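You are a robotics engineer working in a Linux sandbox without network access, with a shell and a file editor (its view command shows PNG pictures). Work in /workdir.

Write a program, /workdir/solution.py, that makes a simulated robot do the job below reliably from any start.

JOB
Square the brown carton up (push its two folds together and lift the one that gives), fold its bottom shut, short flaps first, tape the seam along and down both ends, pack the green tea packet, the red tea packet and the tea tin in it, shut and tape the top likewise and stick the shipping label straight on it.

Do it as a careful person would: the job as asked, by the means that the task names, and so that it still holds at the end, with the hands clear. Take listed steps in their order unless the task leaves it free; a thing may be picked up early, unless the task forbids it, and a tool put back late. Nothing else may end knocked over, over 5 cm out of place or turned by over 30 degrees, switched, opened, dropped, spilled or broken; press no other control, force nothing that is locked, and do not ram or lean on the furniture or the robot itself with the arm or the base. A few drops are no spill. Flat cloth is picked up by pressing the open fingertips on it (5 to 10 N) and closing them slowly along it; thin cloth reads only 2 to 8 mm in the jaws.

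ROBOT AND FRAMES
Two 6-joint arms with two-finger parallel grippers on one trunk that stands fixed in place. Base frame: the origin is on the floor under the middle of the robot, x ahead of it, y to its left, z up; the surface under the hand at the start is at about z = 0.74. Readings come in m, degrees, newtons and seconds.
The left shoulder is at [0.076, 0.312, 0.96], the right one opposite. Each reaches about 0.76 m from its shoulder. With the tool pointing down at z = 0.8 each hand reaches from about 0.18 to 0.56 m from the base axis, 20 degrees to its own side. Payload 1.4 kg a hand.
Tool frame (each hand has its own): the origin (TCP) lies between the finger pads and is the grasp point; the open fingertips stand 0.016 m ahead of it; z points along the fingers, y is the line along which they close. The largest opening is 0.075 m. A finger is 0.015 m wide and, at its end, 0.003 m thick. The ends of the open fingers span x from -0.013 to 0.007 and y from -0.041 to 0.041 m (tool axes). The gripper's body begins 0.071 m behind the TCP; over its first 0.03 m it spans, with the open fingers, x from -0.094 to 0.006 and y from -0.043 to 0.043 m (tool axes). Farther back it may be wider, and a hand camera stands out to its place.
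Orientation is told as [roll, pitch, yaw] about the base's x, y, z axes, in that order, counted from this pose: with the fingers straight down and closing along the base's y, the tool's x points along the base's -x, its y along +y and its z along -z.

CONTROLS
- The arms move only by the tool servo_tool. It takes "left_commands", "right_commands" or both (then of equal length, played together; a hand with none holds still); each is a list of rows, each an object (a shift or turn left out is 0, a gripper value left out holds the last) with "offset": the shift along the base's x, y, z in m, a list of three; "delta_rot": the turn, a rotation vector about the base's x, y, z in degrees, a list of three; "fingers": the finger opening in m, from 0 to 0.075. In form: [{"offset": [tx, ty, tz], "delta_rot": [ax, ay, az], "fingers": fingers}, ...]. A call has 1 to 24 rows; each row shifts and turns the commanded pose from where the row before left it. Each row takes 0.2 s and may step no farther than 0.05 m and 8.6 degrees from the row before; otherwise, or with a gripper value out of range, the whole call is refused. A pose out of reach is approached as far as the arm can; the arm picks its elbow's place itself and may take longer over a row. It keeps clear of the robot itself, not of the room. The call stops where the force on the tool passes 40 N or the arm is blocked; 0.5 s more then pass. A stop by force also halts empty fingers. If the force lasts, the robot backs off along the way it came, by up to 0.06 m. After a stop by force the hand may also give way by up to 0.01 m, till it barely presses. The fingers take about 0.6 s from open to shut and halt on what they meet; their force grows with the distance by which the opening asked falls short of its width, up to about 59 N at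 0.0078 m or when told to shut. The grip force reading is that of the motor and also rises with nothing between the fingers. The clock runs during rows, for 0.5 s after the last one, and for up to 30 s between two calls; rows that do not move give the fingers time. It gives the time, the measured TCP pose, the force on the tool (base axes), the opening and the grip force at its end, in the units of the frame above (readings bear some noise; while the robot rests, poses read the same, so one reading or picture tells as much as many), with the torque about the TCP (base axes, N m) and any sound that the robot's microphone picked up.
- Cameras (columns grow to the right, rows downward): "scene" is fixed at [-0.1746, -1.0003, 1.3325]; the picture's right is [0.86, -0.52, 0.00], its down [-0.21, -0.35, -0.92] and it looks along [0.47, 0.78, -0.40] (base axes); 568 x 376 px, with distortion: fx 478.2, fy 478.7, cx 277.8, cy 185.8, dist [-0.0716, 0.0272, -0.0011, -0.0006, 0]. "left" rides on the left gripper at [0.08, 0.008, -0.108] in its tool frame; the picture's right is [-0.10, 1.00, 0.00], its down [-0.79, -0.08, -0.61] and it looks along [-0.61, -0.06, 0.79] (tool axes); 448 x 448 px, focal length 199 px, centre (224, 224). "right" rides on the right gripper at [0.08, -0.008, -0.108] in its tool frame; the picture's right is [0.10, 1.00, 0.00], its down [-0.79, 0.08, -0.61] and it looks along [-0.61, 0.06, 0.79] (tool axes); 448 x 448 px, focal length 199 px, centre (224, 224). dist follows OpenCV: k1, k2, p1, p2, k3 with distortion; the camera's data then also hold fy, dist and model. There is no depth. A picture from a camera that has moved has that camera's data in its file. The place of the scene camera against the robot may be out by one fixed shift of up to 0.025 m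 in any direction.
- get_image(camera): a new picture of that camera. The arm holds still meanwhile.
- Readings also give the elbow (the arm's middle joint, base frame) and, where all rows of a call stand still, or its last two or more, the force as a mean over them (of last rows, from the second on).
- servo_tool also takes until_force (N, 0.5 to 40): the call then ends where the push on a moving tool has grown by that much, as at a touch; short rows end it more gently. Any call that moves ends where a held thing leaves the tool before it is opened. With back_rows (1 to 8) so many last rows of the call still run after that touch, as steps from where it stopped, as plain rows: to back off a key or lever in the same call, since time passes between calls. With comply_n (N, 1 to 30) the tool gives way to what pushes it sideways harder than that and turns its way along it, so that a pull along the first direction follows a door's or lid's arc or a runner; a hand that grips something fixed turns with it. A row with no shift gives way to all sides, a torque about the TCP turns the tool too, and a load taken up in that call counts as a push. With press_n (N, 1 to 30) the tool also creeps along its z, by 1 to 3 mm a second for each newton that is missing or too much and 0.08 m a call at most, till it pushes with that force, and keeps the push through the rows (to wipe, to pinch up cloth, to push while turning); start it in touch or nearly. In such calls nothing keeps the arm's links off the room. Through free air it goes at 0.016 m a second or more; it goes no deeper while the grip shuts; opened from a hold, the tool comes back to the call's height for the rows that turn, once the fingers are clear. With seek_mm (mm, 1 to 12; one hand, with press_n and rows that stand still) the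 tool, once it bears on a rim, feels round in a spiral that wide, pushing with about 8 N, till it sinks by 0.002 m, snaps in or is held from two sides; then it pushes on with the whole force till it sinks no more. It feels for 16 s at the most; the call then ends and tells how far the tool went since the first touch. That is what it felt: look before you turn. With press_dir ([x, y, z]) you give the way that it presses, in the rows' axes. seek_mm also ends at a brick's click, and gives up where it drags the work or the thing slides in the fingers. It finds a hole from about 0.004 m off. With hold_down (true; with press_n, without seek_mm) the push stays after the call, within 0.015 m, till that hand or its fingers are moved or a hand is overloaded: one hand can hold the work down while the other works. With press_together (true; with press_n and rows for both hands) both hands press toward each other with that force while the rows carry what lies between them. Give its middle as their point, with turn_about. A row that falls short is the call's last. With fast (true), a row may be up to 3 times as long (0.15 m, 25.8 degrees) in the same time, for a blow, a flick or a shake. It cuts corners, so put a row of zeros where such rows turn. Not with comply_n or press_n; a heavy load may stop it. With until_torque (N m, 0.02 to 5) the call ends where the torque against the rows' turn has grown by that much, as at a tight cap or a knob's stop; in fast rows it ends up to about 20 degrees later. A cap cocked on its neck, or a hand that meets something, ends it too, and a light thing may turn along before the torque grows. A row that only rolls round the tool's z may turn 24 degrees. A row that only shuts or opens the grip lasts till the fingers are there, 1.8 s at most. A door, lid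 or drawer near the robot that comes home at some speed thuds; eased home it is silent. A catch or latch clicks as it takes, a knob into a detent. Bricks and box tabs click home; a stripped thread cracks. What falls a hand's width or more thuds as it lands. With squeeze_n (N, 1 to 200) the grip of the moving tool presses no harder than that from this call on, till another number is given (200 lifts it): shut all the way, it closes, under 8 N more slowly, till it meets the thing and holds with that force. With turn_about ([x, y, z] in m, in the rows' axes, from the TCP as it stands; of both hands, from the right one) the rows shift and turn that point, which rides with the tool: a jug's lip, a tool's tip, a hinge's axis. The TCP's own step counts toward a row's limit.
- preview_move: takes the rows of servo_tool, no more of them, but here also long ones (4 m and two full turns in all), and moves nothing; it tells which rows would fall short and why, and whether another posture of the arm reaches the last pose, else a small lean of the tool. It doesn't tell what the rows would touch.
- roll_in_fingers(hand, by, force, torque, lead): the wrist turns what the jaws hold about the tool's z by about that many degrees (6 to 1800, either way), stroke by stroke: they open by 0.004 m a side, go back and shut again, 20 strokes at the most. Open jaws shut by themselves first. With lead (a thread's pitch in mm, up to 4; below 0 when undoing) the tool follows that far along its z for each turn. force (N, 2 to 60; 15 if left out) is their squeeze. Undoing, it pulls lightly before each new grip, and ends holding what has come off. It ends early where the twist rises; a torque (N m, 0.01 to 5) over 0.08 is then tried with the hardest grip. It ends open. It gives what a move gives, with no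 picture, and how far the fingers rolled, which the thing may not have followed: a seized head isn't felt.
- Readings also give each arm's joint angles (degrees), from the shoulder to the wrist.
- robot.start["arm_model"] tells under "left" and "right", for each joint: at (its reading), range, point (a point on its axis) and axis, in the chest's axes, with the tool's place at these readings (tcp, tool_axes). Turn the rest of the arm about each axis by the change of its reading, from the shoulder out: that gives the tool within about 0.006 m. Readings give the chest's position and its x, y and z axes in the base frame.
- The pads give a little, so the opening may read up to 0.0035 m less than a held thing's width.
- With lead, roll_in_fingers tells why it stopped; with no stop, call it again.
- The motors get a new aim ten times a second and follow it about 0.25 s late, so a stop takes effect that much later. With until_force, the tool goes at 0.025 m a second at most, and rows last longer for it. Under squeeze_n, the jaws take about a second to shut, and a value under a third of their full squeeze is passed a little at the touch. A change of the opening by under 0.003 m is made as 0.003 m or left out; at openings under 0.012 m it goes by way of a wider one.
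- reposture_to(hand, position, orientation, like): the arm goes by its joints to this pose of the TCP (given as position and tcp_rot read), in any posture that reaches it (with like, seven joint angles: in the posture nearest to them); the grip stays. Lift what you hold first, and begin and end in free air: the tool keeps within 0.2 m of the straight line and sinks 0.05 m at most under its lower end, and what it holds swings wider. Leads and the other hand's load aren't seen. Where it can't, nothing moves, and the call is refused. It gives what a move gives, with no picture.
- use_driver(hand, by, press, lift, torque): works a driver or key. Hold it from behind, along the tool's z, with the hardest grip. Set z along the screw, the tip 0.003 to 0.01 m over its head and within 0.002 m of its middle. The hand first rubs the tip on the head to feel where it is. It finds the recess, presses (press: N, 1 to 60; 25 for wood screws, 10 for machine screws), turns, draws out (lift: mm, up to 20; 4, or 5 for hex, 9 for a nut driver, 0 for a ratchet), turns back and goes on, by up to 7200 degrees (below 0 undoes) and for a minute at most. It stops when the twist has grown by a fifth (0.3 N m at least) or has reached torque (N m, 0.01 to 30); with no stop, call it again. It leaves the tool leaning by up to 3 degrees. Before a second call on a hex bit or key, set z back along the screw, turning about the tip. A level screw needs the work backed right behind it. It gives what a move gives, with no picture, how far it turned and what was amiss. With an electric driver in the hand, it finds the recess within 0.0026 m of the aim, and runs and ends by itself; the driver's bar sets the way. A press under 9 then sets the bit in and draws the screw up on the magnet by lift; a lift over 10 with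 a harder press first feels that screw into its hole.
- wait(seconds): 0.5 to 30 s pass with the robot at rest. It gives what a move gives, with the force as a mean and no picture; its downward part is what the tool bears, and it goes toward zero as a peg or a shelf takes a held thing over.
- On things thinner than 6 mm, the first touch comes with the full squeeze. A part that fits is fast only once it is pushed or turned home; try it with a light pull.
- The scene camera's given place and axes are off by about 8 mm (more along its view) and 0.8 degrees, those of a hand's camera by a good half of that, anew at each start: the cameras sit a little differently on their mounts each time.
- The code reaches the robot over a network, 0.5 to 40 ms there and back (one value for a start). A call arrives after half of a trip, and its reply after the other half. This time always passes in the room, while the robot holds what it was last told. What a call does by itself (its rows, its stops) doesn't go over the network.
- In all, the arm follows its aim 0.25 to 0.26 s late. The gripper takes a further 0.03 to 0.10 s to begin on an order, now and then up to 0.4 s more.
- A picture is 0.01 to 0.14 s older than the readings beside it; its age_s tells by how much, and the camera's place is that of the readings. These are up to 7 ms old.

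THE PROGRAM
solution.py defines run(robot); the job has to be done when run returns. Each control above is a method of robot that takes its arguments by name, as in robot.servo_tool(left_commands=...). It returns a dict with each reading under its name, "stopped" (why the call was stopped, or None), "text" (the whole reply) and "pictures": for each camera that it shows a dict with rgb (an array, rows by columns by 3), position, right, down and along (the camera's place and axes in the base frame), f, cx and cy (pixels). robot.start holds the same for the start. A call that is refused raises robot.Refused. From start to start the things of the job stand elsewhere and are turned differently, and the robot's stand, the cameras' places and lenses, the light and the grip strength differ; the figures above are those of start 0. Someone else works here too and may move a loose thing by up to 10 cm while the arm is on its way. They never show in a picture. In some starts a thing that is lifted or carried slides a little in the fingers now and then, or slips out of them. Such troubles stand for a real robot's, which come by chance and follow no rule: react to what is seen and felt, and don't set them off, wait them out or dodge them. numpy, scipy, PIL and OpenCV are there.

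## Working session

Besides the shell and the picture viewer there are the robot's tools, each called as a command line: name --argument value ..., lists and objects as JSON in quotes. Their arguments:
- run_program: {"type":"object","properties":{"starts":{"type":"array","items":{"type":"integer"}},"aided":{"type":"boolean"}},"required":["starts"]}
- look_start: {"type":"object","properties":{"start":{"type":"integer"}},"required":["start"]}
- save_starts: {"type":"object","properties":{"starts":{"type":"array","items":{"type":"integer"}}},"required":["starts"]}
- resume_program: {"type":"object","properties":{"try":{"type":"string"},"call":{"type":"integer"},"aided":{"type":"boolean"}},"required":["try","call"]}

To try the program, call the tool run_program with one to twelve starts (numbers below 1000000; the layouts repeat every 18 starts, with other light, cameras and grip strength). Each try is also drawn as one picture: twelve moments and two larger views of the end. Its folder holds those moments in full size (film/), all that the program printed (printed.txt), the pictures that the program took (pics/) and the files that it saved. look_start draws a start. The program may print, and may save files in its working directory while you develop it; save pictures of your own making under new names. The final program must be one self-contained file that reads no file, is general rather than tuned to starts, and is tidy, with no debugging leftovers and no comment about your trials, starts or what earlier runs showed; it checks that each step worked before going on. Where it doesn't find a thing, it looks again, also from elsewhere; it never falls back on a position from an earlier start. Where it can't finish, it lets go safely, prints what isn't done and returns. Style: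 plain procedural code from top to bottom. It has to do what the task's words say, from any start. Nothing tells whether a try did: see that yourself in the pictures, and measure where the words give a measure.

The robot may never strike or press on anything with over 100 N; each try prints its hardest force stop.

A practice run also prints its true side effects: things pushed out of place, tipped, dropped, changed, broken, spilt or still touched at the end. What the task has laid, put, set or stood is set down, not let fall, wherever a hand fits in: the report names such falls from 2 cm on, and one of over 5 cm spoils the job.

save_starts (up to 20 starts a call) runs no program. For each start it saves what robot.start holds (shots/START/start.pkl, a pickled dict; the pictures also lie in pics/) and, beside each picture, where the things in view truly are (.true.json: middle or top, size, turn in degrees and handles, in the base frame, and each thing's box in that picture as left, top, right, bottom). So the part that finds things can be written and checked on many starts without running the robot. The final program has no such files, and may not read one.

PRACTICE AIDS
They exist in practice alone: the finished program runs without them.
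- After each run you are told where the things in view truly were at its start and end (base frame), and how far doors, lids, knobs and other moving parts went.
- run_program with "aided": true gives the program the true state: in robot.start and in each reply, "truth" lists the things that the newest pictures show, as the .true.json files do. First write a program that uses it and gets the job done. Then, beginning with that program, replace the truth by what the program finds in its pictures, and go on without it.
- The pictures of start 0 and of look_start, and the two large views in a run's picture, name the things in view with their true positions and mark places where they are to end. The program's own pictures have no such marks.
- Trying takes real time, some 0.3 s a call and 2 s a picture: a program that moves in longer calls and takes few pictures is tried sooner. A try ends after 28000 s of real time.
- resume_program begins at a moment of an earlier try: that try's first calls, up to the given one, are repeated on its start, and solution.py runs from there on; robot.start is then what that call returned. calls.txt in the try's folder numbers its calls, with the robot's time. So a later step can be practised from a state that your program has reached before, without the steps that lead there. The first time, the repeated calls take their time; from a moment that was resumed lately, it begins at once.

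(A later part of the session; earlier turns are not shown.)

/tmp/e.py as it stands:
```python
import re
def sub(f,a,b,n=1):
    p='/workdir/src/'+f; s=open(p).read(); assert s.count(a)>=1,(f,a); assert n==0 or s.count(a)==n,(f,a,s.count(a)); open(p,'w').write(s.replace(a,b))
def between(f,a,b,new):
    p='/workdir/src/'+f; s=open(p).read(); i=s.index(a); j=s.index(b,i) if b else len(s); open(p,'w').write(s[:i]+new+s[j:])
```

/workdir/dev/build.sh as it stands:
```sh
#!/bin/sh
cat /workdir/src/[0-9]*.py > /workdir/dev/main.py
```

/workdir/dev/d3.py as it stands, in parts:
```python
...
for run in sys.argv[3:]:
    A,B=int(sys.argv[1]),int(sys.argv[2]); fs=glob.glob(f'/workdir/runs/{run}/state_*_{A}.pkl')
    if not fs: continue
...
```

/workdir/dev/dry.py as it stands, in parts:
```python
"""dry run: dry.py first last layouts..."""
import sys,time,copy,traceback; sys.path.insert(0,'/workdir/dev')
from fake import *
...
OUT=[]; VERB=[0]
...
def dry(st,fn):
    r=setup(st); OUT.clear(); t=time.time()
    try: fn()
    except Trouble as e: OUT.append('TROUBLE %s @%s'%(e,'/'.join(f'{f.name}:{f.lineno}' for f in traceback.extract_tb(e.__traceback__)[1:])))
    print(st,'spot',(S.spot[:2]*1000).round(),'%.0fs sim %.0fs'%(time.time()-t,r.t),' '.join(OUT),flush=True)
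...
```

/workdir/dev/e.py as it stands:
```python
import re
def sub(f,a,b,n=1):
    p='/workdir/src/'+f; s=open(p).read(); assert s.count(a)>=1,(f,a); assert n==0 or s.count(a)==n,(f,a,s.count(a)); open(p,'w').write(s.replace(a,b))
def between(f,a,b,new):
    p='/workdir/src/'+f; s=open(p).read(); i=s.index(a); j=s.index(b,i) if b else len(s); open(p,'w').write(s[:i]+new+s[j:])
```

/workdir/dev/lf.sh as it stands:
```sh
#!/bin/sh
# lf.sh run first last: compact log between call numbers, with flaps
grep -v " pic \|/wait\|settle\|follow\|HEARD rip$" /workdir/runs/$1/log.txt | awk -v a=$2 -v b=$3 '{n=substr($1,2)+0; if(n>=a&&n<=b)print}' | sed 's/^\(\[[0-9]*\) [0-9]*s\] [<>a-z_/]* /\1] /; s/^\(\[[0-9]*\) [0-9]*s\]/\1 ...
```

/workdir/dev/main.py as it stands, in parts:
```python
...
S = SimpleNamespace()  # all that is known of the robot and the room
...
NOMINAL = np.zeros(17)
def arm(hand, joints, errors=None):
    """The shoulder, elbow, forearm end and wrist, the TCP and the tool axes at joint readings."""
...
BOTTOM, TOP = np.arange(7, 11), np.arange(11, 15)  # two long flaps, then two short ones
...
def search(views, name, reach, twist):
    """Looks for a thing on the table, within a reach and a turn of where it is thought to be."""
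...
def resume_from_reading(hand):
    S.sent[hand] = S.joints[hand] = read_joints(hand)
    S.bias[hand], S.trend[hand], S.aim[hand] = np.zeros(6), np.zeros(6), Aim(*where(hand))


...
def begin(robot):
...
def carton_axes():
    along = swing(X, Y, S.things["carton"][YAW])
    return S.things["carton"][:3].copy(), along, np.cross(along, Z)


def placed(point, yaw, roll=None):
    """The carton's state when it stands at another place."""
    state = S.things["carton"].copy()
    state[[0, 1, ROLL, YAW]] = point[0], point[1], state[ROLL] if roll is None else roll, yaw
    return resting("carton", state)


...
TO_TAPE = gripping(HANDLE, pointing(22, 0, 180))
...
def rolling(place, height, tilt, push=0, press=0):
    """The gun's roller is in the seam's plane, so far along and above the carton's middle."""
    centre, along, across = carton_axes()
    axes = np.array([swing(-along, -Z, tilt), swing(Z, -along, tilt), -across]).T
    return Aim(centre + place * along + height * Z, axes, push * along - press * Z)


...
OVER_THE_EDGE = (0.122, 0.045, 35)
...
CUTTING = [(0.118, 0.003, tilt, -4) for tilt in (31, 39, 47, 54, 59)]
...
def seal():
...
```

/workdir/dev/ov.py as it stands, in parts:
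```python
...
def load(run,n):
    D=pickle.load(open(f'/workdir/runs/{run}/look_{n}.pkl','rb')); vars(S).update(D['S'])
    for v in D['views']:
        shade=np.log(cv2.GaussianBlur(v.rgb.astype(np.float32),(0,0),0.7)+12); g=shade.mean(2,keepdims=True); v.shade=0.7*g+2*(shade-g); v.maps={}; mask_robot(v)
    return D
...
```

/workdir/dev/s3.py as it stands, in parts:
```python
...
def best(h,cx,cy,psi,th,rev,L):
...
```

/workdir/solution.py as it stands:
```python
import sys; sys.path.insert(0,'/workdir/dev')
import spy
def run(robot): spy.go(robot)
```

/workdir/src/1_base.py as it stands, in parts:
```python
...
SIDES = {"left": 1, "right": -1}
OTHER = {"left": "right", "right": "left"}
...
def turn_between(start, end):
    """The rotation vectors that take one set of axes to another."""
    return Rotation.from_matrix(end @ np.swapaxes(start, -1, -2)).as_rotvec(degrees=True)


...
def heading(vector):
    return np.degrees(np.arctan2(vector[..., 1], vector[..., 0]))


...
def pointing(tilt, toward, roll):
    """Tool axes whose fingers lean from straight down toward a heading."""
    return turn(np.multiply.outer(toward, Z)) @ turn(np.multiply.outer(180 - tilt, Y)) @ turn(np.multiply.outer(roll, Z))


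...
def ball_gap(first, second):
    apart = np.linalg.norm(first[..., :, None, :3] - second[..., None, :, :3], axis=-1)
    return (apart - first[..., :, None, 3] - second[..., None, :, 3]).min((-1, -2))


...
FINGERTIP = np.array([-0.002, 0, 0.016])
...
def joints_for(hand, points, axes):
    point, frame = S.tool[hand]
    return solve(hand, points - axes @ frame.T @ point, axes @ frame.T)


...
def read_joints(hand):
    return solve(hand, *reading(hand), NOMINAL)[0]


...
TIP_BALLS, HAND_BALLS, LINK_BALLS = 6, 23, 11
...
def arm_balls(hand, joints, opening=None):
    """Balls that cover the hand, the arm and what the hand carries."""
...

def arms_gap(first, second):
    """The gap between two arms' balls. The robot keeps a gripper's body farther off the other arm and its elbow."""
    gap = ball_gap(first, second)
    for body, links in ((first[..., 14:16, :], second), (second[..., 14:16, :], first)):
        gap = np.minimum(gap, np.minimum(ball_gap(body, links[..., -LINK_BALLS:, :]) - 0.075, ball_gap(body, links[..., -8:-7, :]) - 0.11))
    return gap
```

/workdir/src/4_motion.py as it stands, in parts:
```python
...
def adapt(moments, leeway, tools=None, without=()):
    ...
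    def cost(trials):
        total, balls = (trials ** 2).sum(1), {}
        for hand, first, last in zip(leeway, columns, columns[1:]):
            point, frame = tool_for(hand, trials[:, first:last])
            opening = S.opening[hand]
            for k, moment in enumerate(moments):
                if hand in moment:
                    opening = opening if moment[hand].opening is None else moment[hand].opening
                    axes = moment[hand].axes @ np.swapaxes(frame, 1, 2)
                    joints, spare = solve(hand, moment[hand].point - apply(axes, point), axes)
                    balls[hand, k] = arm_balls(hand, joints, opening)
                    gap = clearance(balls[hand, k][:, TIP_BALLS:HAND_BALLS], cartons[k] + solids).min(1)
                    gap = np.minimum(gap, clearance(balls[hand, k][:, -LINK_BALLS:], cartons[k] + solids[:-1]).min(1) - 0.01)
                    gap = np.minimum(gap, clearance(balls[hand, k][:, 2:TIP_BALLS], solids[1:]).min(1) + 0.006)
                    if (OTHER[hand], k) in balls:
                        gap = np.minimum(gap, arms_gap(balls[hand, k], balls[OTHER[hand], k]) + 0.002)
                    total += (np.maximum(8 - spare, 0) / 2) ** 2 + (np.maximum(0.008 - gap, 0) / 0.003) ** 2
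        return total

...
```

```bash
cd /workdir; cat > dev/d5.py <<'EOF'
import sys; sys.path.insert(0,'/workdir/dev')
from dry import *
import glob,os
from ov import load
D=load('076_start83',372)
def rep(ql,qr,ol=0):
    a,b=arm_balls('left',ql,ol),arm_balls('right',qr,0.021)
    n=HAND_BALLS; idx=lambda x:list(range(n))+list(range(len(x)-11,len(x)))
    a2,b2=a[idx(a)],b[idx(b)]
    d=np.linalg.norm(a2[:,None,:3]-b2[None,:,:3],axis=2)-a2[:,None,3]-b2[None,:,3]
    o=np.dstack(np.unravel_index(np.argsort(d.ravel())[:4],d.shape))[0]
    return 'gap %.0f '%(1000*arms_gap(a,b))+' '.join('l%d-r%d:%.0f'%(i,j,1000*d[i,j]) for i,j in o)+' L%s R%s'%(ql.round(),qr.round())
v=D['views'][0]; print(rep(v.arms['left'][0],v.arms['right'][0]))
ro=M.roll_over_edge
def ro2():
    OUT.append(rep(read_joints('left'),read_joints('right'))); ro()
M.roll_over_edge=ro2
for run in sorted(glob.glob('/workdir/runs/076*')):
  for A in (6,13):
    fs=glob.glob(f'{run}/state_*_{A}.pkl')
    if not fs: continue
    D=pickle.load(open(fs[0],'rb'))['S']
    def f():
        for k,v in D.items():
            if k not in('sent','joints','bias','trend','aim','opening','push'): setattr(S,k,v)
        for h in SIDES: resume_from_reading(h)
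        seal()
    dry(int(run.split('start')[1])%18,f)
EOF
python dev/d5.py 2>&1 | sed 's/spot.*s sim [0-9]*s//; s/\. */ /g' | cut -c1-220; grep -n "def ball_gap" -A6 src/1_base.py; grep -n "def arm(" -A22 src/1_base.py
```

```text
gap 7 l29-r1:59 l29-r3:61 l29-r0:62 l29-r2:65 L[-36 55 52 31 44 -22 ] R[ 71 -10 124 -3 37 -30 ]
2  gap 1 l26-r11:63 l28-r3:69 l28-r1:70 l29-r0:70 L[-32 57 53 39 36 -22 ] R[ 79 -5 123 -1 27 -33 ]
2  gap 17 l26-r11:74 l25-r11:77 l29-r0:78 l26-r10:80 L[-32 63 62 22 32 -26 ] R[ 79 2 134 -20 27 -33 ]
4  carry:c21{11r:sp5(j4)} take:c10{4r:tape g-6(b6)} grip:r[sp19 room-3 arm140] gap 38 l30-r1:64 l30-r3:68 l30-r0:72 l29-r3:73 L[-39 65 44 9 49 -33 ] R[ 58 -17 135 -8 46 -44 ]
5  gap 2 l26-r11:64 l28-r1:70 l28-r3:70 l29-r0:72 L[-33 57 52 39 34 -24 ] R[ 76 -6 124 -1 31 -33 ]
9  gap 6 l29-r0:65 l29-r1:66 l26-r11:67 l29-r2:68 L[-35 58 48 40 41 -23 ] R[ 76 -9 128 -1 29 -37 ]
9  gap 16 l26-r11:72 l29-r0:72 l29-r2:74 l27-r11:76 L[-35 64 53 31 40 -21 ] R[ 76 -2 139 -19 29 -36 ]
10  gap 6 l29-r0:64 l26-r11:66 l29-r1:67 l29-r2:67 L[-36 57 49 38 43 -23 ] R[ 80 -9 126 -4 26 -32 ]
10  gap 19 l29-r0:73 l26-r11:74 l29-r2:75 l29-r1:78 L[-35 63 55 27 41 -22 ] R[ 80 -2 138 -23 26 -32 ]
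11  gap 6 l29-r0:65 l26-r11:66 l29-r1:67 l29-r2:68 L[-36 56 49 34 44 -21 ] R[ 74 -9 127 -5 32 -34 ]
12  gap 7 l29-r0:66 l26-r11:67 l29-r1:68 l29-r2:69 L[-36 57 49 36 42 -24 ] R[ 76 -9 127 -3 29 -37 ]
12  gap 21 l29-r0:73 l29-r2:76 l26-r11:76 l29-r1:79 L[-36 62 56 24 40 -23 ] R[ 76 -2 139 -22 29 -37 ]
13  gap 19 l26-r11:82 l29-r0:82 l28-r1:82 l28-r3:83 L[-36 54 56 39 35 -18 ] R[ 84 -10 126 8 23 -28 ]
14  gap 6 l29-r0:63 l29-r1:64 l26-r11:65 l29-r2:66 L[-36 57 49 33 44 -23 ] R[ 71 -7 127 -5 36 -40 ]
14  gap 9 l26-r11:68 l29-r0:73 l28-r2:75 l28-r3:76 L[-35 69 43 32 38 -21 ] R[ 71 0 138 -24 36 -40 ]
15  gap 9 l29-r0:68 l29-r1:70 l26-r11:70 l29-r2:72 L[-37 57 48 36 43 -16 ] R[ 76 -9 128 -4 31 -35 ]
15  gap 12 l26-r11:75 l28-r0:79 l28-r1:80 l28-r2:80 L[-36 69 43 35 36 -13 ] R[ 76 -2 139 -23 31 -35 ]
16  gap 8 l26-r11:67 l29-r0:68 l29-r1:71 l29-r2:71 L[-36 53 55 33 41 -15 ] R[ 78 -7 124 -3 29 -36 ]
16  gap 14 l26-r11:74 l25-r11:78 l28-r0:80 l28-r2:80 L[-35 65 52 30 35 -11 ] R[ 78 0 135 -19 29 -35 ]
17  gap 6 l26-r11:66 l29-r0:67 l29-r1:70 l28-r3:71 L[-35 56 51 38 41 -16 ] R[ 78 -7 124 -1 27 -35 ]
17  gap 12 l26-r11:73 l28-r0:78 l28-r2:79 l25-r11:79 L[-34 67 47 35 35 -13 ] R[ 78 -0 136 -20 27 -35 ]
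102:def ball_gap(first, second):
103-    apart = np.linalg.norm(first[..., :, None, :3] - second[..., None, :, :3], axis=-1)
104-    return (apart - first[..., :, None, 3] - second[..., None, :, 3]).min((-1, -2))
105-
106-
107-# ---------------------------------------------------------------- the arms
108-
125:def arm(hand, joints, errors=None):
126-    """The shoulder, elbow, forearm end and wrist, the TCP and the tool axes at joint readings."""
127-    errors = S.calibration[SLOTS[hand]] if errors is None else errors
128-    yaw, lift, elbow, pitch, side, roll = np.moveaxis(joints + errors[:6], -1, 0)[..., None]
129-    lean = turn([errors[9], errors[10], 0])
130-    out, left, up = swing(X, Y, yaw) @ lean.T, swing(Y, -X, yaw) @ lean.T, lean[:, 2]
131-    pitch = lift + elbow + pitch
132-    points = [FEET[hand] + errors[6:9] + SHOULDER * out]
133-    for length, angle in ((UPPER_ARM, lift), (FOREARM, lift + elbow - ELBOW_BEND), (WRIST, pitch)):
134-        points.append(points[-1] + length * swing(up, out, angle))
135-    x, y, z = swing(out, -up, pitch), swing(swing(up, out, pitch), left, side), swing(-left, swing(up, out, pitch), side)
136-    x, y = swing(x, y, roll), swing(y, -x, roll)
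137-    return points, points[-1] + HAND * z + CRANK * x, np.stack([x, y, z], -1)
138-
139-
140-def solve(hand, tcp, axes, errors=None):
141-    """The joint readings for tool poses, and the degrees left to the nearest joint limit."""
142-    errors = S.calibration[SLOTS[hand]] if errors is None else errors
143-    lean = turn([errors[9], errors[10], 0])
144-    x, z = axes[..., 0] @ lean, axes[..., 2] @ lean
145-    wrist = (tcp - FEET[hand] - errors[6:9]) @ lean - HAND * z - CRANK * x
146-    yaw = heading(wrist)
147-    out, left = swing(X, Y, yaw[..., None]), swing(Y, -X, yaw[..., None])
```

```bash
cd /workdir; grep -l preview dev/*.py runs/*/solution.py | head; grep -h "SHORT" runs/07[26]*/notes.txt | sed 's/^\[[0-9]* [0-9]*s\] *//; s/rows\? [0-9, -]*//g; s/short by.*//' | sort | uniq -c; sed -n 17,45p src/1_base.py; sed -n 107,124p src/1_base.py
```

```text
dev/probe.py
      9 SHORT left hand : (: the arm would meet the robot's body; 
     17 SHORT right hand : (: the arm would meet the other arm; 

X, Y, Z = EYE = np.eye(3)
TABLE = 0.74
SIDES = {"left": 1, "right": -1}
OTHER = {"left": "right", "right": "left"}
OPEN = 0.075

S = SimpleNamespace()  # all that is known of the robot and the room

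Solid = namedtuple("Solid", "centre axes half colour round", defaults=(None, False))
Aim = namedtuple("Aim", "point axes force opening", defaults=(0 * Z, None))


class Trouble(Exception):
    """A step did not work."""


# ---------------------------------------------------------------- geometry

def unit(vector):
    return vector / np.linalg.norm(vector, axis=-1, keepdims=True)


def turn(vector):
    """The matrices of rotation vectors."""
    vector = np.radians(vector)
    angle = np.linalg.norm(vector, axis=-1)[..., None, None] / np.pi
    skew = np.cross(EYE, vector[..., None, :])
    return EYE + np.sinc(angle) * skew + np.sinc(angle / 2) ** 2 / 2 * skew @ skew
# ---------------------------------------------------------------- the arms

FEET = {"left": np.array([0.06, 0.3, 0.96]), "right": np.array([0.06, -0.3, 0.96])}
SHOULDER, UPPER_ARM, FOREARM, WRIST, HAND, CRANK, ELBOW_BEND = 0.02, 0.264, 0.2523, 0.074, 0.1663, 0.044, 13.77
LOWEST = np.array([-148, -88, 25, -88, 2, -118])
HIGHEST = np.array([173, 118, 175, 88, 178, 118])
STIFFNESS = np.array([300, 330, 200, 20, 13, 9])  # N m per radian
FRICTION_LAG = np.array([0.05, 0.15, 0.15, 0.6, 0.7, 0.7])
FINGERTIP = np.array([-0.002, 0, 0.016])

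# The calibration holds for each arm the errors of its joints (6), of its foot's place (3) and
# lean (2) and of its camera's place (3) and turn (3); then those of the scene camera (3 + 3).
SLOTS = {"left": slice(0, 17), "right": slice(17, 34), "scene": slice(34, 40)}
ARM_DOUBT = [1, 1.2, 1.2, 2.5, 2.5, 2.5] + [0.004] * 3 + [0.4] * 2 + [0.006] * 3 + [0.3] * 3
CALIBRATION_DOUBT = np.array(ARM_DOUBT * 2 + [0.012] * 3 + [0.6] * 3)
NOMINAL = np.zeros(17)
```

```bash
cd /workdir; grep -h "SHORT" runs/07[26]*/notes.txt /dev/null | head -0; grep "SHORT" runs/07[26]*/notes.txt | grep -v 076_start83 | cut -c6-170; grep -n "preview" -B3 -A12 dev/probe.py | head -50; sed -n 1,9p src/2_things.py; grep -n "ROBOT_BODY =" -A3 src/*.py
```

```text
072_start56/notes.txt:[565 840s]   SHORT left hand : row 5 (row 5: the arm would meet the robot's body; short by 0.008 m and 1.0 degrees)
072_start56/notes.txt:[566 841s]   SHORT left hand : row 1 (row 1: the arm would meet the robot's body; short by 0.006 m and 1.0 degrees)
072_start56/notes.txt:[567 842s]   SHORT left hand : row 1 (row 1: the arm would meet the robot's body; short by 0.006 m and 1.0 degrees)
072_start56/notes.txt:[568 842s]   SHORT left hand : row 1 (row 1: the arm would meet the robot's body; short by 0.006 m and 1.0 degrees)
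072_start57/notes.txt:[809 1182s]   SHORT left hand : row 3 (row 3: the arm would meet the robot's body; short by 0.023 m and 2.0 degrees)
072_start61/notes.txt:[461 705s]   SHORT left hand : row 2 (row 2: the arm would meet the robot's body; short by 0.007 m and 0.0 degrees)
076_start74/notes.txt:[478 727s]   SHORT left hand : row 5 (row 5: the arm would meet the robot's body; short by 0.005 m and 1.0 degrees)
076_start74/notes.txt:[480 729s]   SHORT left hand : row 1 (row 1: the arm would meet the robot's body; short by 0.003 m and 0.0 degrees)
076_start74/notes.txt:[481 729s]   SHORT left hand : row 1 (row 1: the arm would meet the robot's body; short by 0.004 m and 0.0 degrees)
076_start87/notes.txt:[388 590s]   SHORT right hand : row 1 (row 1: the arm would meet the other arm; short by 0.004 m and 0.0 degrees)
076_start87/notes.txt:[389 590s]   SHORT right hand : row 1 (row 1: the arm would meet the other arm; short by 0.005 m and 0.0 degrees)
076_start87/notes.txt:[390 591s]   SHORT right hand : row 1 (row 1: the arm would meet the other arm; short by 0.006 m and 0.0 degrees)
076_start87/notes.txt:[391 592s]   SHORT right hand : row 1 (row 1: the arm would meet the other arm; short by 0.006 m and 0.0 degrees)
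19-        for h,P in (('left',L),('right',R)):
20-            _,t,ax=arm(h,P,NOMINAL)
21-            cmd[h+'_commands']=[{'offset':s.tolist(),'delta_rot':w.tolist()} for s,w in zip(np.diff(t,axis=0),turn_between(ax[:-1],ax[1:]))]
22:        try: r=robot.preview_move(**cmd)
23-        except robot.Refused as e: r=dict(text='REFUSED '+str(e))
24-        out.append((L,R,r['text']))
25-    pickle.dump(out,open('/workdir/dev/probe.pkl','wb'))
# ---------------------------------------------------------------- the things

# A thing's state begins with its place and its roll, pitch and yaw. The carton's goes on with
# the angle between its walls and with the angles of its flaps (0 is open, 90 is shut).
ROLL, YAW, WALLS = 3, 5, 6
BOTTOM, TOP = np.arange(7, 11), np.arange(11, 15)  # two long flaps, then two short ones
LENGTH, WIDTH, LONG_HINGE, SHORT_HINGE, FLAP, CARD = 0.21, 0.15, 0.0505, 0.047, 0.075, 0.0033
BOARD_TOP = TABLE + 0.008
GUN_HEIGHT = BOARD_TOP + 0.029
src/2_things.py:31:ROBOT_BODY = [box((-0.07, -0.4, 0.76), (0.17, 0.4, 0.852)), box((-0.06, -0.03, 0.852), (0, 0.03, 1.5))]
src/2_things.py-32-
src/2_things.py-33-
src/2_things.py-34-def carton_plates(state):
```

```bash
cd /workdir; cat dev/probe.py; python - <<'EOF'
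import pickle
D=pickle.load(open('/workdir/dev/probe.pkl','rb')); print(len(D)); 
print([t for _,_,t in D if 'other arm' in t][0][:1500])
EOF
```

```text
import sys,pickle,glob; sys.path.insert(0,'/workdir/dev')
import main as M
from main import *
def run(robot):
    begin(robot); now={h:read_joints(h) for h in SIDES}
    D=pickle.load(open('/workdir/runs/062_start32/look_309.pkl','rb')); vars(S).update(D['S']); S.calibration=np.zeros(40)
    rnd=np.random.default_rng(1); out=[]
    while len(out)<220:
        S.things['carton'][[0,1,YAW]]=rnd.uniform([0.36,-0.2,105],[0.46,-0.05,135])
        a=pinning(0); use('left')
        jl,sp=joints_for('left',a.point+rnd.normal(size=3)*0.02,turn(rnd.normal(size=3)*18)@a.axes)
        st=[rolling(*s) for s in [FIRST_HALF[-2]]+SECOND_HALF[:4]+[OVER_THE_EDGE,CUTTING[0],(0.15,0,31),(0.18,0,31)]]
        jr,sr=joints_for('right',np.array([s.point for s in st]),np.array([s.axes for s in st]))
        jr=jr[:np.argmax(np.r_[sr,-1]<2)]
        if sp<3 or len(jr)<5: continue
        safeR=np.array([-10,0,80,20,90,0.]); 
        L=np.array([now['left'],now['left'],(now['left']+jl)/2,jl]+[jl]*(len(jr)+1)); R=np.array([now['right'],safeR,safeR,safeR,(safeR+jr[0])/2,*jr])
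        cmd={}
        for h,P in (('left',L),('right',R)):
            _,t,ax=arm(h,P,NOMINAL)
            cmd[h+'_commands']=[{'offset':s.tolist(),'delta_rot':w.tolist()} for s,w in zip(np.diff(t,axis=0),turn_between(ax[:-1],ax[1:]))]
        try: r=robot.preview_move(**cmd)
        except robot.Refused as e: r=dict(text='REFUSED '+str(e))
        out.append((L,R,r['text']))
    pickle.dump(out,open('/workdir/dev/probe.pkl','wb'))
220
right hand would fall short: row 8, 9, 10, 11, 12, 13 (row 8: the arm would meet the other arm; short by 0.014 m and 2.0 degrees; no clear posture reaches the last pose from here; it does with the tool turned by [-1.0, 13.0, 7.0] degrees about the base axes)
```

```bash
cd /workdir; cat > dev/pb.py <<'EOF'
import pickle,sys,re; sys.path.insert(0,'/workdir/dev')
from main import *
D=pickle.load(open('/workdir/dev/probe.pkl','rb'))
S.calibration=np.zeros(40); S.load={h:np.zeros((0,4)) for h in SIDES}; S.opening=dict(left=0,right=0.021)
B=[];OK=[]
for L,R,t in D:
    m=re.search(r'right hand would fall short.*?\(row (\d+): the arm would meet the other arm; short by ([\d.]+) m',t)
    if 'left hand would' in t: continue
    if m and int(m[1])>5:
        k=int(m[1]); d=np.linalg.norm(arm('right',R[k],NOMINAL)[1]-arm('right',R[k-1],NOMINAL)[1]); s=np.clip(1-float(m[2])/d,0,1)
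        B.append((L[k],R[k-1]+s*(R[k]-R[k-1])))
        OK+= [(L[j],R[j]) for j in range(5,k)]
    elif 'would fall short' not in t: OK+=[(L[j],R[j]) for j in range(5,len(R))]
B=np.array(B);OK=np.array(OK)
def g(A): return arms_gap(arm_balls('left',A[:,0]),arm_balls('right',A[:,1]))*1000
if __name__=='__main__':
    print(len(B),np.percentile(g(B),[0,5,25,50,75,95,100]).round()); print(len(OK),np.percentile(g(OK),[0,1,5,25,50]).round())
EOF
python dev/pb.py
```

```text
128 [-40. -30. -20. -13.  -3.  12.  20.]
1150 [-32. -22. -13.  10.  39.]
```

```bash
cd /workdir; cat > dev/pb2.py <<'EOF'
from pb import *
def segd(a,b,c,d):
    t=np.linspace(0,1,41)[:,None,None]; P=a+t*(b-a); u=d-c
    s=np.clip(((P-c)*u).sum(-1)/np.maximum((u*u).sum(-1),1e-12),0,1); return np.linalg.norm(P-c-s[...,None]*u,axis=-1).min(0)
def pts(h,q):
    p,t,ax=arm(h,q,NOMINAL); return dict(S=p[0],E=p[1],F=p[2],W=p[3],T=t,H=p[3]+HAND*ax[...,2],G=t-0.08*ax[...,2],C=t+ax@[0.08,0,-0.108])
def feats(A):
    l,r=pts('left',A[:,0]),pts('right',A[:,1]); segs=['SE','EF','EW','FW','FT','WT','WH','WG','EE','FF','WW','TT','GG','CC']
    return {(a,b):segd(l[a[0]],l[a[1]],r[b[0]],r[b[1]])*1000 for a in segs for b in segs}
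fb,fo=feats(B),feats(OK)
res=[]
for k in fb:
    lo=min(np.percentile(fo[k],0.3),np.percentile(fb[k],2)); res.append(((fb[k]<lo+3).sum(),k,round(lo),round(fo[k].min())))
for r in sorted(res)[::-1][:14]: print(r)
EOF
cd dev; python pb2.py
```

```text
(np.int64(10), ('SE', 'GG'), 131, 134)
(np.int64(8), ('EF', 'CC'), 199, 196)
(np.int64(8), ('EE', 'WG'), 149, 149)
(np.int64(7), ('SE', 'CC'), 209, 210)
(np.int64(7), ('FW', 'WG'), 135, 136)
(np.int64(7), ('FW', 'GG'), 135, 136)
(np.int64(6), ('FF', 'WH'), 62, 49)
(np.int64(6), ('FF', 'WG'), 136, 136)
(np.int64(6), ('FF', 'GG'), 136, 136)
(np.int64(6), ('EW', 'WW'), 145, 152)
(np.int64(6), ('EW', 'FW'), 145, 152)
(np.int64(6), ('EW', 'EW'), 145, 152)
(np.int64(6), ('EW', 'CC'), 187, 191)
(np.int64(5), ('WW', 'FF'), 290, 284)
```

```bash
cd /workdir; cat > dev/pb3.py <<'EOF'
from pb import *
from scipy.optimize import least_squares
def segd(a,b,c,d):
    t=np.linspace(0,1,21)[:,None,None]; P=a+t*(b-a); u=d-c
    s=np.clip(((P-c)*u).sum(-1)/np.maximum((u*u).sum(-1),1e-12),0,1); return np.linalg.norm(P-c-s[...,None]*u,axis=-1).min(0)
A=np.concatenate([B,OK]); n=len(B)
K={h:arm(h,A[:,i],NOMINAL) for i,h in enumerate(('left','right'))}
def caps(h,x):
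    p,t,ax=K[h]
    return [(p[0],p[1],x[0]),(p[1],p[2],x[1]),(p[2],p[3],x[2]),(p[3],t+ax@[x[4],0,x[5]],x[3]),(t+ax@[x[7],0,x[8]],t+ax@[x[9],0,x[10]],x[6])]
def gap(x):
    return np.array([segd(a,b,c,d)-r-s for a,b,r in caps('left',x) for c,d,s in caps('right',x)])
def res(x):
    g=gap(x).min(0)*1000; return np.r_[g[:n],np.minimum(g[n:],0)]
rnd=np.random.default_rng(0); best=[]
for it in range(8):
    x0=np.array([.07,.07,.06,.07,0,-.08,.03,0,0,0,-.05])+rnd.normal(size=11)*0.015
    r=least_squares(res,x0,loss='soft_l1',f_scale=2,x_scale=0.01,max_nfev=25); best.append((r.cost,r.x)); print(round(r.cost),(r.x*1000).round(),np.percentile(res(r.x)[:n],[0,5,25,50,75,95,100]).round(),res(r.x)[n:].min().round(),np.bincount(gap(r.x)[:,:n].argmin(0),minlength=25),flush=True)
EOF
cd dev; timeout 500 python pb3.py
```

```text
3462 [ 74.  85.  23.   6. -41. -79.  56.  46. -48.  -7. -78.] [-34. -16.  -4.   4.  13.  45.  59.] -18.0 [ 0  1  0  0 33  0  0  0  0 91  0  0  0  0  0  0  0  0  0  0  0  0  0  0
  3]
3821 [ 69.  85.  36.  37. -29. -73.  31.  30.  -1.  11. -37.] [-34. -19.  -3.   5.  14.  47.  63.] -22.0 [ 0  0  0 31  0  0  0  0 73 24  0  0  0  0  0  0  0  0  0  0  0  0  0  0
  0]
3766 [ 47.  63.  58.  64. -25. -76. -10. -24. -67.  -3. -52.] [-34. -15.  -3.   5.  13.  49.  62.] -20.0 [ 0  0  0 32  0  0  0  0 94  0  0  0  0  0  0  0  0  0  2  0  0  0  0  0
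  0]
2918 [  17.   30. -161.   59.  -61.  -58.  -52.   50.  206.  151.   99.] [-31. -12.  -1.   5.  14.  35.  82.] -19.0 [ 0  0  0 33  0  0  0  0 57  0  0  0  0  0  0  0  0  0  2 36  0  0  0  0
  0]
3778 [  60.   77. -630.   52.  -24.  -77.    3.   22.  -24.   10.  -69.] [-34. -15.  -3.   5.  12.  49.  61.] -20.0 [ 0  0  0 31  0  0  0  0 97  0  0  0  0  0  0  0  0  0  0  0  0  0  0  0
  0]
3765 [ 47.  63.  26.  64. -24. -76.  11.  20. -11.   5. -54.] [-34. -15.  -3.   5.  13.  49.  62.] -20.0 [ 0  0  0 31  0  0  0  0 95  0  0  0  0  0  0  0  0  0  2  0  0  0  0  0
  0]
3464 [ 74.  85.  23.  20.  -3. -68.  54.  49. -44.  -9. -78.] [-34. -16.  -4.   4.  13.  46.  59.] -18.0 [ 0  1  0  0 33  0  0  0  0 91  0  0  0  0  0  0  0  0  0  0  0  0  0  0
  3]
3059 [  53.   67.   23.   56.  -28.  -76.  -60. -171.  366.   35. -113.] [-32. -13.  -1.   5.  12.  45.  64.] -18.0 [ 0  0  0 34  0  0  0  0 74 20  0  0  0  0  0  0  0  0  0  0  0  0  0  0
  0]
```

```bash
cd /workdir; python - <<'EOF'
import sys; sys.path.insert(0,'/workdir/dev')
from e import *
sub('1_base.py','def arms_gap(first, second):','def arms_gap(first, second, extra=0):')
sub('1_base.py','''        gap = np.minimum(gap, np.minimum(ball_gap(body, links[..., -LINK_BALLS:, :]) - 0.075, ball_gap(body, links[..., -8:-7, :]) - 0.11))''',
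'''        gap = np.minimum(gap, np.minimum(ball_gap(body, links[..., -LINK_BALLS:, :]) - 0.075, ball_gap(body, links[..., -8:-7, :]) - 0.11) - extra)''')
sub('4_motion.py','balls[OTHER[hand], k]) + 0.002)','balls[OTHER[hand], k], 0.018 * ("right" in S.carried)) + 0.002)')
EOF
sh dev/build.sh; python dev/d5.py 2>&1 | sed 's/spot.*s sim [0-9]*s//; s/\. */ /g' | cut -c1-220
```

```text
gap 7 l29-r1:59 l29-r3:61 l29-r0:62 l29-r2:65 L[-36 55 52 31 44 -22 ] R[ 71 -10 124 -3 37 -30 ]
2  tape_seam:c4{} gap 18 l30-r1:47 l30-r3:49 l30-r0:52 l31-r1:54 L[-35 38 94 -8 50 -26 ] R[ 79 -5 123 -1 27 -33 ]
2  tape_seam:c27{} gap 16 l26-r11:79 l25-r11:81 l28-r1:81 l28-r3:83 L[-30 69 71 -15 20 -75 ] R[ 79 2 134 -20 27 -33 ]
4  carry:c21{11r:sp5(j4)} take:c10{4r:tape g-6(b6)} grip:r[sp19 room-3 arm140] gap 36 l30-r1:60 l30-r3:64 l30-r0:68 l31-r1:70 L[-40 64 45 10 51 -34 ] R[ 58 -17 135 -8 46 -44 ]
5  tape_seam:c4{} gap 19 l30-r1:49 l30-r3:51 l30-r0:52 l30-r2:55 L[-36 37 95 -10 49 -31 ] R[ 76 -6 124 -1 31 -33 ]
9  gap 28 l30-r1:67 l29-r1:68 l29-r3:69 l30-r0:69 L[-35 48 75 9 41 -37 ] R[ 76 -9 128 -1 29 -37 ]
9  tape_seam:c5{} gap 18 l26-r11:83 l28-r1:85 l28-r3:87 l25-r11:92 L[-31 74 57 -3 17 -62 ] R[ 76 -2 139 -19 29 -36 ]
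10  gap 28 l30-r1:68 l30-r0:68 l29-r1:69 l29-r3:69 L[-35 47 76 7 42 -37 ] R[ 80 -9 126 -4 26 -32 ]
10  tape_seam:c4{} gap 19 l26-r11:85 l28-r1:85 l28-r3:88 l25-r11:92 L[-31 74 55 1 18 -59 ] R[ 80 -2 138 -23 26 -32 ]
11  gap 28 l30-r1:68 l30-r0:68 l29-r1:69 l29-r3:69 L[-36 46 75 3 43 -35 ] R[ 74 -9 127 -5 32 -34 ]
12  gap 29 l30-r1:69 l30-r0:69 l29-r1:69 l29-r3:70 L[-36 47 75 5 41 -37 ] R[ 76 -9 127 -3 29 -37 ]
12  tape_seam:c4{} gap 19 l26-r11:85 l28-r1:86 l28-r3:88 l25-r11:92 L[-32 74 52 5 17 -55 ] R[ 76 -2 139 -22 29 -37 ]
13  gap 29 l29-r0:79 l29-r1:81 l29-r2:82 l29-r3:84 L[-37 47 70 25 38 -27 ] R[ 84 -10 126 8 23 -28 ]
14  gap 27 l30-r1:65 l30-r0:67 l29-r3:67 l29-r1:67 L[-35 48 74 3 44 -38 ] R[ 71 -7 127 -5 36 -40 ]
14  tape_seam:c5{} gap 18 l26-r11:82 l28-r1:85 l28-r3:86 l29-r1:90 L[-32 73 58 -11 20 -65 ] R[ 71 0 138 -24 36 -40 ]
15  gap 25 l29-r1:73 l29-r3:75 l29-r0:76 l27-r11:78 L[-36 50 68 12 39 -31 ] R[ 76 -9 128 -4 31 -35 ]
15  gap 32 l29-r1:84 l29-r0:87 l29-r3:88 l26-r11:90 L[-34 63 71 -9 29 -46 ] R[ 76 -2 139 -23 31 -35 ]
16  gap 29 l30-r1:67 l30-r0:67 l29-r3:70 l29-r1:70 L[-36 43 82 0 43 -29 ] R[ 78 -7 124 -3 29 -36 ]
16  tape_seam:c7{} gap 18 l26-r11:86 l28-r1:87 l25-r11:87 l28-r3:90 L[-32 73 60 -10 14 -61 ] R[ 78 0 135 -19 29 -35 ]
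17  gap 27 l30-r1:65 l30-r0:65 l29-r3:69 l29-r1:69 L[-35 43 80 4 44 -30 ] R[ 78 -7 124 -1 27 -35 ]
17  tape_seam:c6{} gap 19 l26-r11:86 l28-r1:86 l28-r3:89 l25-r11:89 L[-31 73 58 -4 15 -57 ] R[ 78 -0 136 -20 27 -35 ]
```

```bash
cd /workdir; cat > dev/pb4.py <<'EOF'
from pb import *
def dist(A):
    a,b=arm_balls('left',A[:,0]),arm_balls('right',A[:,1])
    return (np.linalg.norm(a[:,:,None,:3]-b[:,None,:,:3],axis=-1)-a[:,:,None,3]-b[:,None,:,3])*1000
db,do=dist(B),dist(OK)
print(np.percentile(db.min((1,2)),[0,5,25,50,75,95,100]).round(),np.percentile(do.min((1,2)),[0,1,5,25,50]).round())
lo=do.min(0); ex=db-lo
left=np.ones(len(B),bool)
for it in range(8):
    c=((ex<4)&left[:,None,None]).sum(0); i,j=np.unravel_index(c.argmax(),c.shape); print('l%d r%d thr %.0f n %d'%(i,j,lo[i,j],c.max())); left&=ex[:,i,j]>=4
print(left.sum(),np.sort(ex.min((1,2))).round()[::6])
import collections
print(collections.Counter(re.sub(r'[\d., \[\]-]+',' ',t)[:150] for _,_,t in D).most_common(8))
EOF
cd dev; python pb4.py
```

```text
[-7. -2. 13. 27. 45. 81. 88.] [-7.  4. 19. 45. 75.]
l23 r14 thr 82 n 15
l26 r18 thr 88 n 15
l29 r15 thr 62 n 10
l27 r7 thr 79 n 9
l25 r8 thr 40 n 7
l31 r19 thr 116 n 7
l25 r13 thr 41 n 3
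l27 r13 thr 48 n 3
59 [-32. -16. -10.  -7.  -6.  -5.  -3.  -2.  -2.  -1.  -0.  -0.   1.   2.
   4.   5.   9.  15.  18.  27.  31.  35.]
[('right hand would fall short: row (row : the arm would meet the other arm; short by m and degrees; another posture of the arm reaches the last pose)', 93), ('every row is in reach', 64), ('right hand would fall short: row (row : the arm would meet the other arm; short by m and degrees; no clear posture reaches the last pose from here; it', 36), ("right hand would fall short: row (row : the arm would meet the robot's body; short by m and degrees; no clear posture reaches the last pose from here;", 27)]
```

```bash
cd /workdir; python - <<'EOF'
import sys; sys.path.insert(0,'/workdir/dev')
from e import *
sub('1_base.py','def arms_gap(first, second, extra=0):','def arms_gap(first, second):')
sub('1_base.py',' - 0.11) - extra)',' - 0.11))')
sub('4_motion.py',', 0.018 * ("right" in S.carried))',')')
EOF
sh dev/build.sh; sh dev/lf.sh 076_start87 378 396 n 100 | grep -v SHORT
cat > dev/probe2.py <<'EOF'
import sys,pickle,glob,re; sys.path.insert(0,'/workdir/dev')
import main as M
from main import *
def run(robot):
    begin(robot); now={h:read_joints(h) for h in SIDES}; out=[]
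    for run,n in (('076_start83',324),('076_start74',None),('076_start87',None)):
      for roll in (180,360):
        D=pickle.load(open(glob.glob(f'/workdir/runs/{run}/state_*_6.pkl')[0],'rb')); vars(S).update(D['S']); S.calibration=np.zeros(40)
        S.things['carton'][BOTTOM]=90
        if roll==360: S.things['carton'][TOP]=90
        S.things['carton']=placed(S.taping_spot,122,roll); S.tool=dict(left=(FINGERTIP,EYE),right=TO_TAPE)
        centre,along,across=carton_axes(); S.load={h:np.zeros((0,4)) for h in SIDES}; S.opening=dict(left=0,right=0.021)
        for tilt in (36,44,52,60):
          for tw in (101,111,121,131,141):
           for pl in (0.06,0.03):
            jl,sp=joints_for('left',centre+pl*along+0.056*across+0.045*Z,pointing(tilt,heading(along)+tw,-70))
            if sp<0: out.append((run,roll,tilt,tw,pl,jl,None)); continue
            res=[]
            for st in (OVER_THE_EDGE,CUTTING[0]):
                ds=np.arange(-30,61,5)
                aims=[rolling(st[0]+d/1000,*st[1:3]) for d in ds]
                jr,sr=joints_for('right',np.array([s.point for s in aims]),np.array([s.axes for s in aims]))
                safeR=np.array([-10,0,80,20,90,0.])
                L=np.array([now['left'],now['left'],(now['left']+jl)/2,jl]+[jl]*(len(jr)+1)); R=np.array([now['right'],safeR,safeR,safeR,(safeR+jr[0])/2,*jr])
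                cmd={}
                for h,P in (('left',L),('right',R)):
                    _,t,ax=arm(h,P,NOMINAL)
                    cmd[h+'_commands']=[{'offset':s.tolist(),'delta_rot':w.tolist()} for s,w in zip(np.diff(t,axis=0),turn_between(ax[:-1],ax[1:]))]
                try: t=robot.preview_move(**cmd)['text']
                except robot.Refused as e: t='REFUSED '+str(e)
                res.append((t,L,R))
            out.append((run,roll,tilt,tw,pl,jl,res))
    pickle.dump(out,open('/workdir/dev/probe2.pkl','wb'))
EOF
printf "import sys; sys.path.insert(0,'/workdir/dev')\nfrom probe2 import run\n" > solution.py
```

```text
[379] l [-1 2 0]/1 [2 2 14] (424 -230 866) r180 y121.2 w87.8  (440 -262 1080) y-58.0 t91
[380] r [-2 15 -4]/2 [2 1 4] g22 (424 -230 866) r180 y121.2 w87.8  (411 -203 1081) y-55.0 t92
[381] r [0 5 -5]/1 [0 0 3] g22 (424 -230 866) r180 y121.2 w87.8  (382 -161 1075) y-57.0 t91
[382] r [1 2 -5]/1 [0 0 4] g22 (424 -230 866) r180 y121.2 w87.8  (355 -117 1066) y-58.0 t92
[383] r [0 3 -4]/1 [-1 -2 3] g22 (424 -230 866) r180 y121.2 w87.8  (335 -85 1060) y-58.0 t92
[384] r [1 3 -3]/0 [0 -4 -2] g22 (424 -230 866) r180 y121.2 w87.8  (327 -68 1056) y-58.0 t91
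[385] r [0 -6 1]/4 [-2 -8 -5] g22 (424 -230 866) r180 y121.3 w87.8  (319 -64 1053) y-60.0 t93
[386] r [2 -9 14]/3 [0 -4 4] g22 (425 -230 866) r180 y121.3 w87.8  (316 -60 1049) y-60.0 t93
[387] r [2 -14 13]/4 [0 -11 0] g22 (425 -230 866) r180 y121.3 w87.8  (314 -60 1048) y-61.0 t94
[388] r [5 -18 13]/4 [2 -11 -1] g22 (425 -230 866) r180 y121.3 w87.8  (314 -60 1048) y-61.0 t94
[389] r [8 -24 13]/4 [1 -11 -1] g22 (425 -230 866) r180 y121.3 w87.8  (314 -60 1048) y-61.0 t94
[390] r [10 -28 12]/4 [2 -10 -1] g22 (425 -230 866) r180 y121.3 w87.8  (313 -60 1047) y-61.0 t94
[391] r [10 -26 3]/3 [0 -9 -3] g22 (425 -229 866) r180 y121.3 w87.8  (312 -55 1039) y-60.0 t93
[392] r [13 -25 3]/2 [0 4 -3] g22 (425 -229 866) r180 y121.3 w87.8  (314 -49 1032) y-59.0 t90
[393] r [18 -23 4]/1 [-3 2 -3] g22 (425 -230 866) r180 y121.2 w87.8  (316 -48 1024) y-57.0 t92
[394] r [15 -8 -4]/3 [-3 8 -3] g22 (434 -235 866) r180 y124.8 w87.8  (327 -61 1021) y-56.0 t92
[395] r [10 -2 -5]/3 [-3 9 -3] g22 (436 -237 866) r180 y125.5 w87.8  (328 -64 1021) y-56.0 t93
[396] r [6 -1 -5]/2 [-4 4 -2] g22 (436 -237 866) r180 y125.5 w87.8  (323 -59 1003) y-56.0 t92
```

run_program --starts '[0]' --aided true

```text
start 0: the program ran to its end; ended at 1 s after 60 calls; force stops 0; side effects: none; picture: runs/077_start0/film.png
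truly, at the start (base frame, m): brown carton middle [0.43, -0.141, 0.742], turned -91.0 degrees; tea packet middle [0.379, 0.246, 0.768], turned -91.0 degrees; brown carton inside top [0.385, -0.141, 0.818], turned -91.0 degrees; tea packet middle [0.376, 0.084, 0.768], turned -91.0 degrees; tea tin middle [0.378, 0.165, 0.768], turned -91.0 degrees; shipping label middle [0.548, 0.162, 0.823], turned -91.0 degrees; brown carton left bottom flap middle [0.345, -0.11, 0.748], turned to 0.0 degrees (shut 90.0, open 0.0); brown carton front bottom flap middle [0.341, -0.14, 0.742], turned to 0.0 degrees (shut 90.0, open 0.0); brown carton left wall middle [0.43, -0.111, 0.748], turned to 2.0 degrees (shut 90.0, open 0.0); brown carton back bottom flap middle [0.339, -0.29, 0.751], turned to 0.0 degrees (shut 90.0, open 0.0); brown carton left top flap middle [0.515, -0.112, 0.748], turned to 0.0 degrees (shut 90.0, open 0.0); brown carton back wall middle [0.427, -0.291, 0.751], turned to 178.0 degrees (shut 90.0, open 0.0); brown carton right bottom flap middle [0.342, -0.32, 0.744], turned to -0.0 degrees (shut 90.0, open 0.0); brown carton front top flap middle [0.519, -0.143, 0.742], turned to 0.0 degrees (shut 90.0, open 0.0); brown carton right wall middle [0.427, -0.321, 0.744], turned to 2.0 degrees (shut 90.0, open 0.0); brown carton back top flap middle [0.516, -0.292, 0.751], turned to 0.0 degrees (shut 90.0, open 0.0)
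truly, at the end (base frame, m): brown carton middle [0.43, -0.141, 0.742], turned -91.0 degrees; tea packet middle [0.379, 0.246, 0.768], turned -91.0 degrees; brown carton inside top [0.385, -0.141, 0.818], turned -91.0 degrees; tea packet middle [0.376, 0.084, 0.768], turned -91.0 degrees; tea tin middle [0.378, 0.165, 0.768], turned -91.0 degrees; shipping label middle [0.548, 0.162, 0.823], turned -91.0 degrees; brown carton left bottom flap middle [0.345, -0.11, 0.748], turned to 0.0 degrees (shut 90.0, open 0.0); brown carton front bottom flap middle [0.341, -0.14, 0.742], turned to 0.0 degrees (shut 90.0, open 0.0); brown carton left wall middle [0.43, -0.111, 0.748], turned to 2.0 degrees (shut 90.0, open 0.0); brown carton back bottom flap middle [0.339, -0.29, 0.751], turned to 0.0 degrees (shut 90.0, open 0.0); brown carton left top flap middle [0.515, -0.112, 0.748], turned to 0.0 degrees (shut 90.0, open 0.0); brown carton back wall middle [0.427, -0.291, 0.751], turned to 178.0 degrees (shut 90.0, open 0.0); brown carton right bottom flap middle [0.342, -0.32, 0.744], turned to -0.0 degrees (shut 90.0, open 0.0); brown carton front top flap middle [0.519, -0.143, 0.742], turned to 0.0 degrees (shut 90.0, open 0.0); brown carton right wall middle [0.427, -0.321, 0.744], turned to 2.0 degrees (shut 90.0, open 0.0); brown carton back top flap middle [0.516, -0.292, 0.751], turned to 0.0 degrees (shut 90.0, open 0.0)
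truly, parts that move: brown carton left bottom flap turns from 90 (shut) to 0 (open) degrees: 0 at the start, 0 to 0 on the way, 0 at the end; brown carton front bottom flap turns from 90 (shut) to 0 (open) degrees: 0 at the start, 0 to 0 on the way, 0 at the end; brown carton left wall turns from 90 (shut) to 0 (open) degrees: 2 at the start, 2 to 2 on the way, 2 at the end; brown carton back bottom flap turns from 90 (shut) to 0 (open) degrees: 0 at the start, 0 to 0 on the way, 0 at the end; brown carton left top flap turns from 90 (shut) to 0 (open) degrees: 0 at the start, 0 to 0 on the way, 0 at the end; brown carton back wall turns from 90 (shut) to 0 (open) degrees: 178 at the start, 178 to 178 on the way, 178 at the end; brown carton right bottom flap turns from 90 (shut) to 0 (open) degrees: -0 at the start, -0 to -0 on the way, -0 at the end; brown carton front top flap turns from 90 (shut) to 0 (open) degrees: 0 at the start, 0 to 0 on the way, 0 at the end
```

```bash
cd /workdir; cat > dev/pr2.py <<'EOF'
import pickle,re,numpy as np,collections
D=pickle.load(open('/workdir/dev/probe2.pkl','rb'))
def mg(t):
    if 'REFUSED' in t: return 'REF'
    if 'left hand would' in t: return 'L'
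    m=re.search(r"\(row (\d+): ([^;]*); short by ([\d.]+)",t)
    if not m: return '>60'
    return '%d%s'%(-30+5*(int(m[1])-6),'' if 'other arm' in m[2] else '*')
T=collections.defaultdict(list)
for run,roll,tilt,tw,pl,jl,res in D:
    T[run[-2:],roll,pl,tilt].append('%-9s'%('-' if res is None else '/'.join(mg(r[0]) for r in res)))
for k in sorted(T): print(k,' '.join(T[k]))
print([r[0] for d in D if d[-1] for r in d[-1] if 'REFUSED' in r[0]][:1])
EOF
python dev/pr2.py | tail -20
```

```text
('83', 360, 0.06, 44) -         -         -         -         >60/-40  
('83', 360, 0.06, 52) -         -         -         -         >60/-35  
('83', 360, 0.06, 60) -         -         -         >60/>60   >60/>60  
('87', 180, 0.03, 36) -         -         -         -         -        
('87', 180, 0.03, 44) -         -         -         -         -        
('87', 180, 0.03, 52) -         -         -         -         -        
('87', 180, 0.03, 60) -         -         -         -         >60/>60  
('87', 180, 0.06, 36) -         -         -         -         -        
('87', 180, 0.06, 44) -         -         -         -         -        
('87', 180, 0.06, 52) -         -         -         -         >60/>60  
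('87', 180, 0.06, 60) -         -         -         -         >60/>60  
('87', 360, 0.03, 36) -         -         -         -         -        
('87', 360, 0.03, 44) -         -         -         -         -        
('87', 360, 0.03, 52) -         -         -         -         >60/-40  
('87', 360, 0.03, 60) -         -         -         -         >60/>60  
('87', 360, 0.06, 36) -         -         -         -         -        
('87', 360, 0.06, 44) -         -         -         -         -35/-40  
('87', 360, 0.06, 52) -         -         -         -         >60/-35  
('87', 360, 0.06, 60) -         -         -         >60/>60   >60/>60  
[]
```

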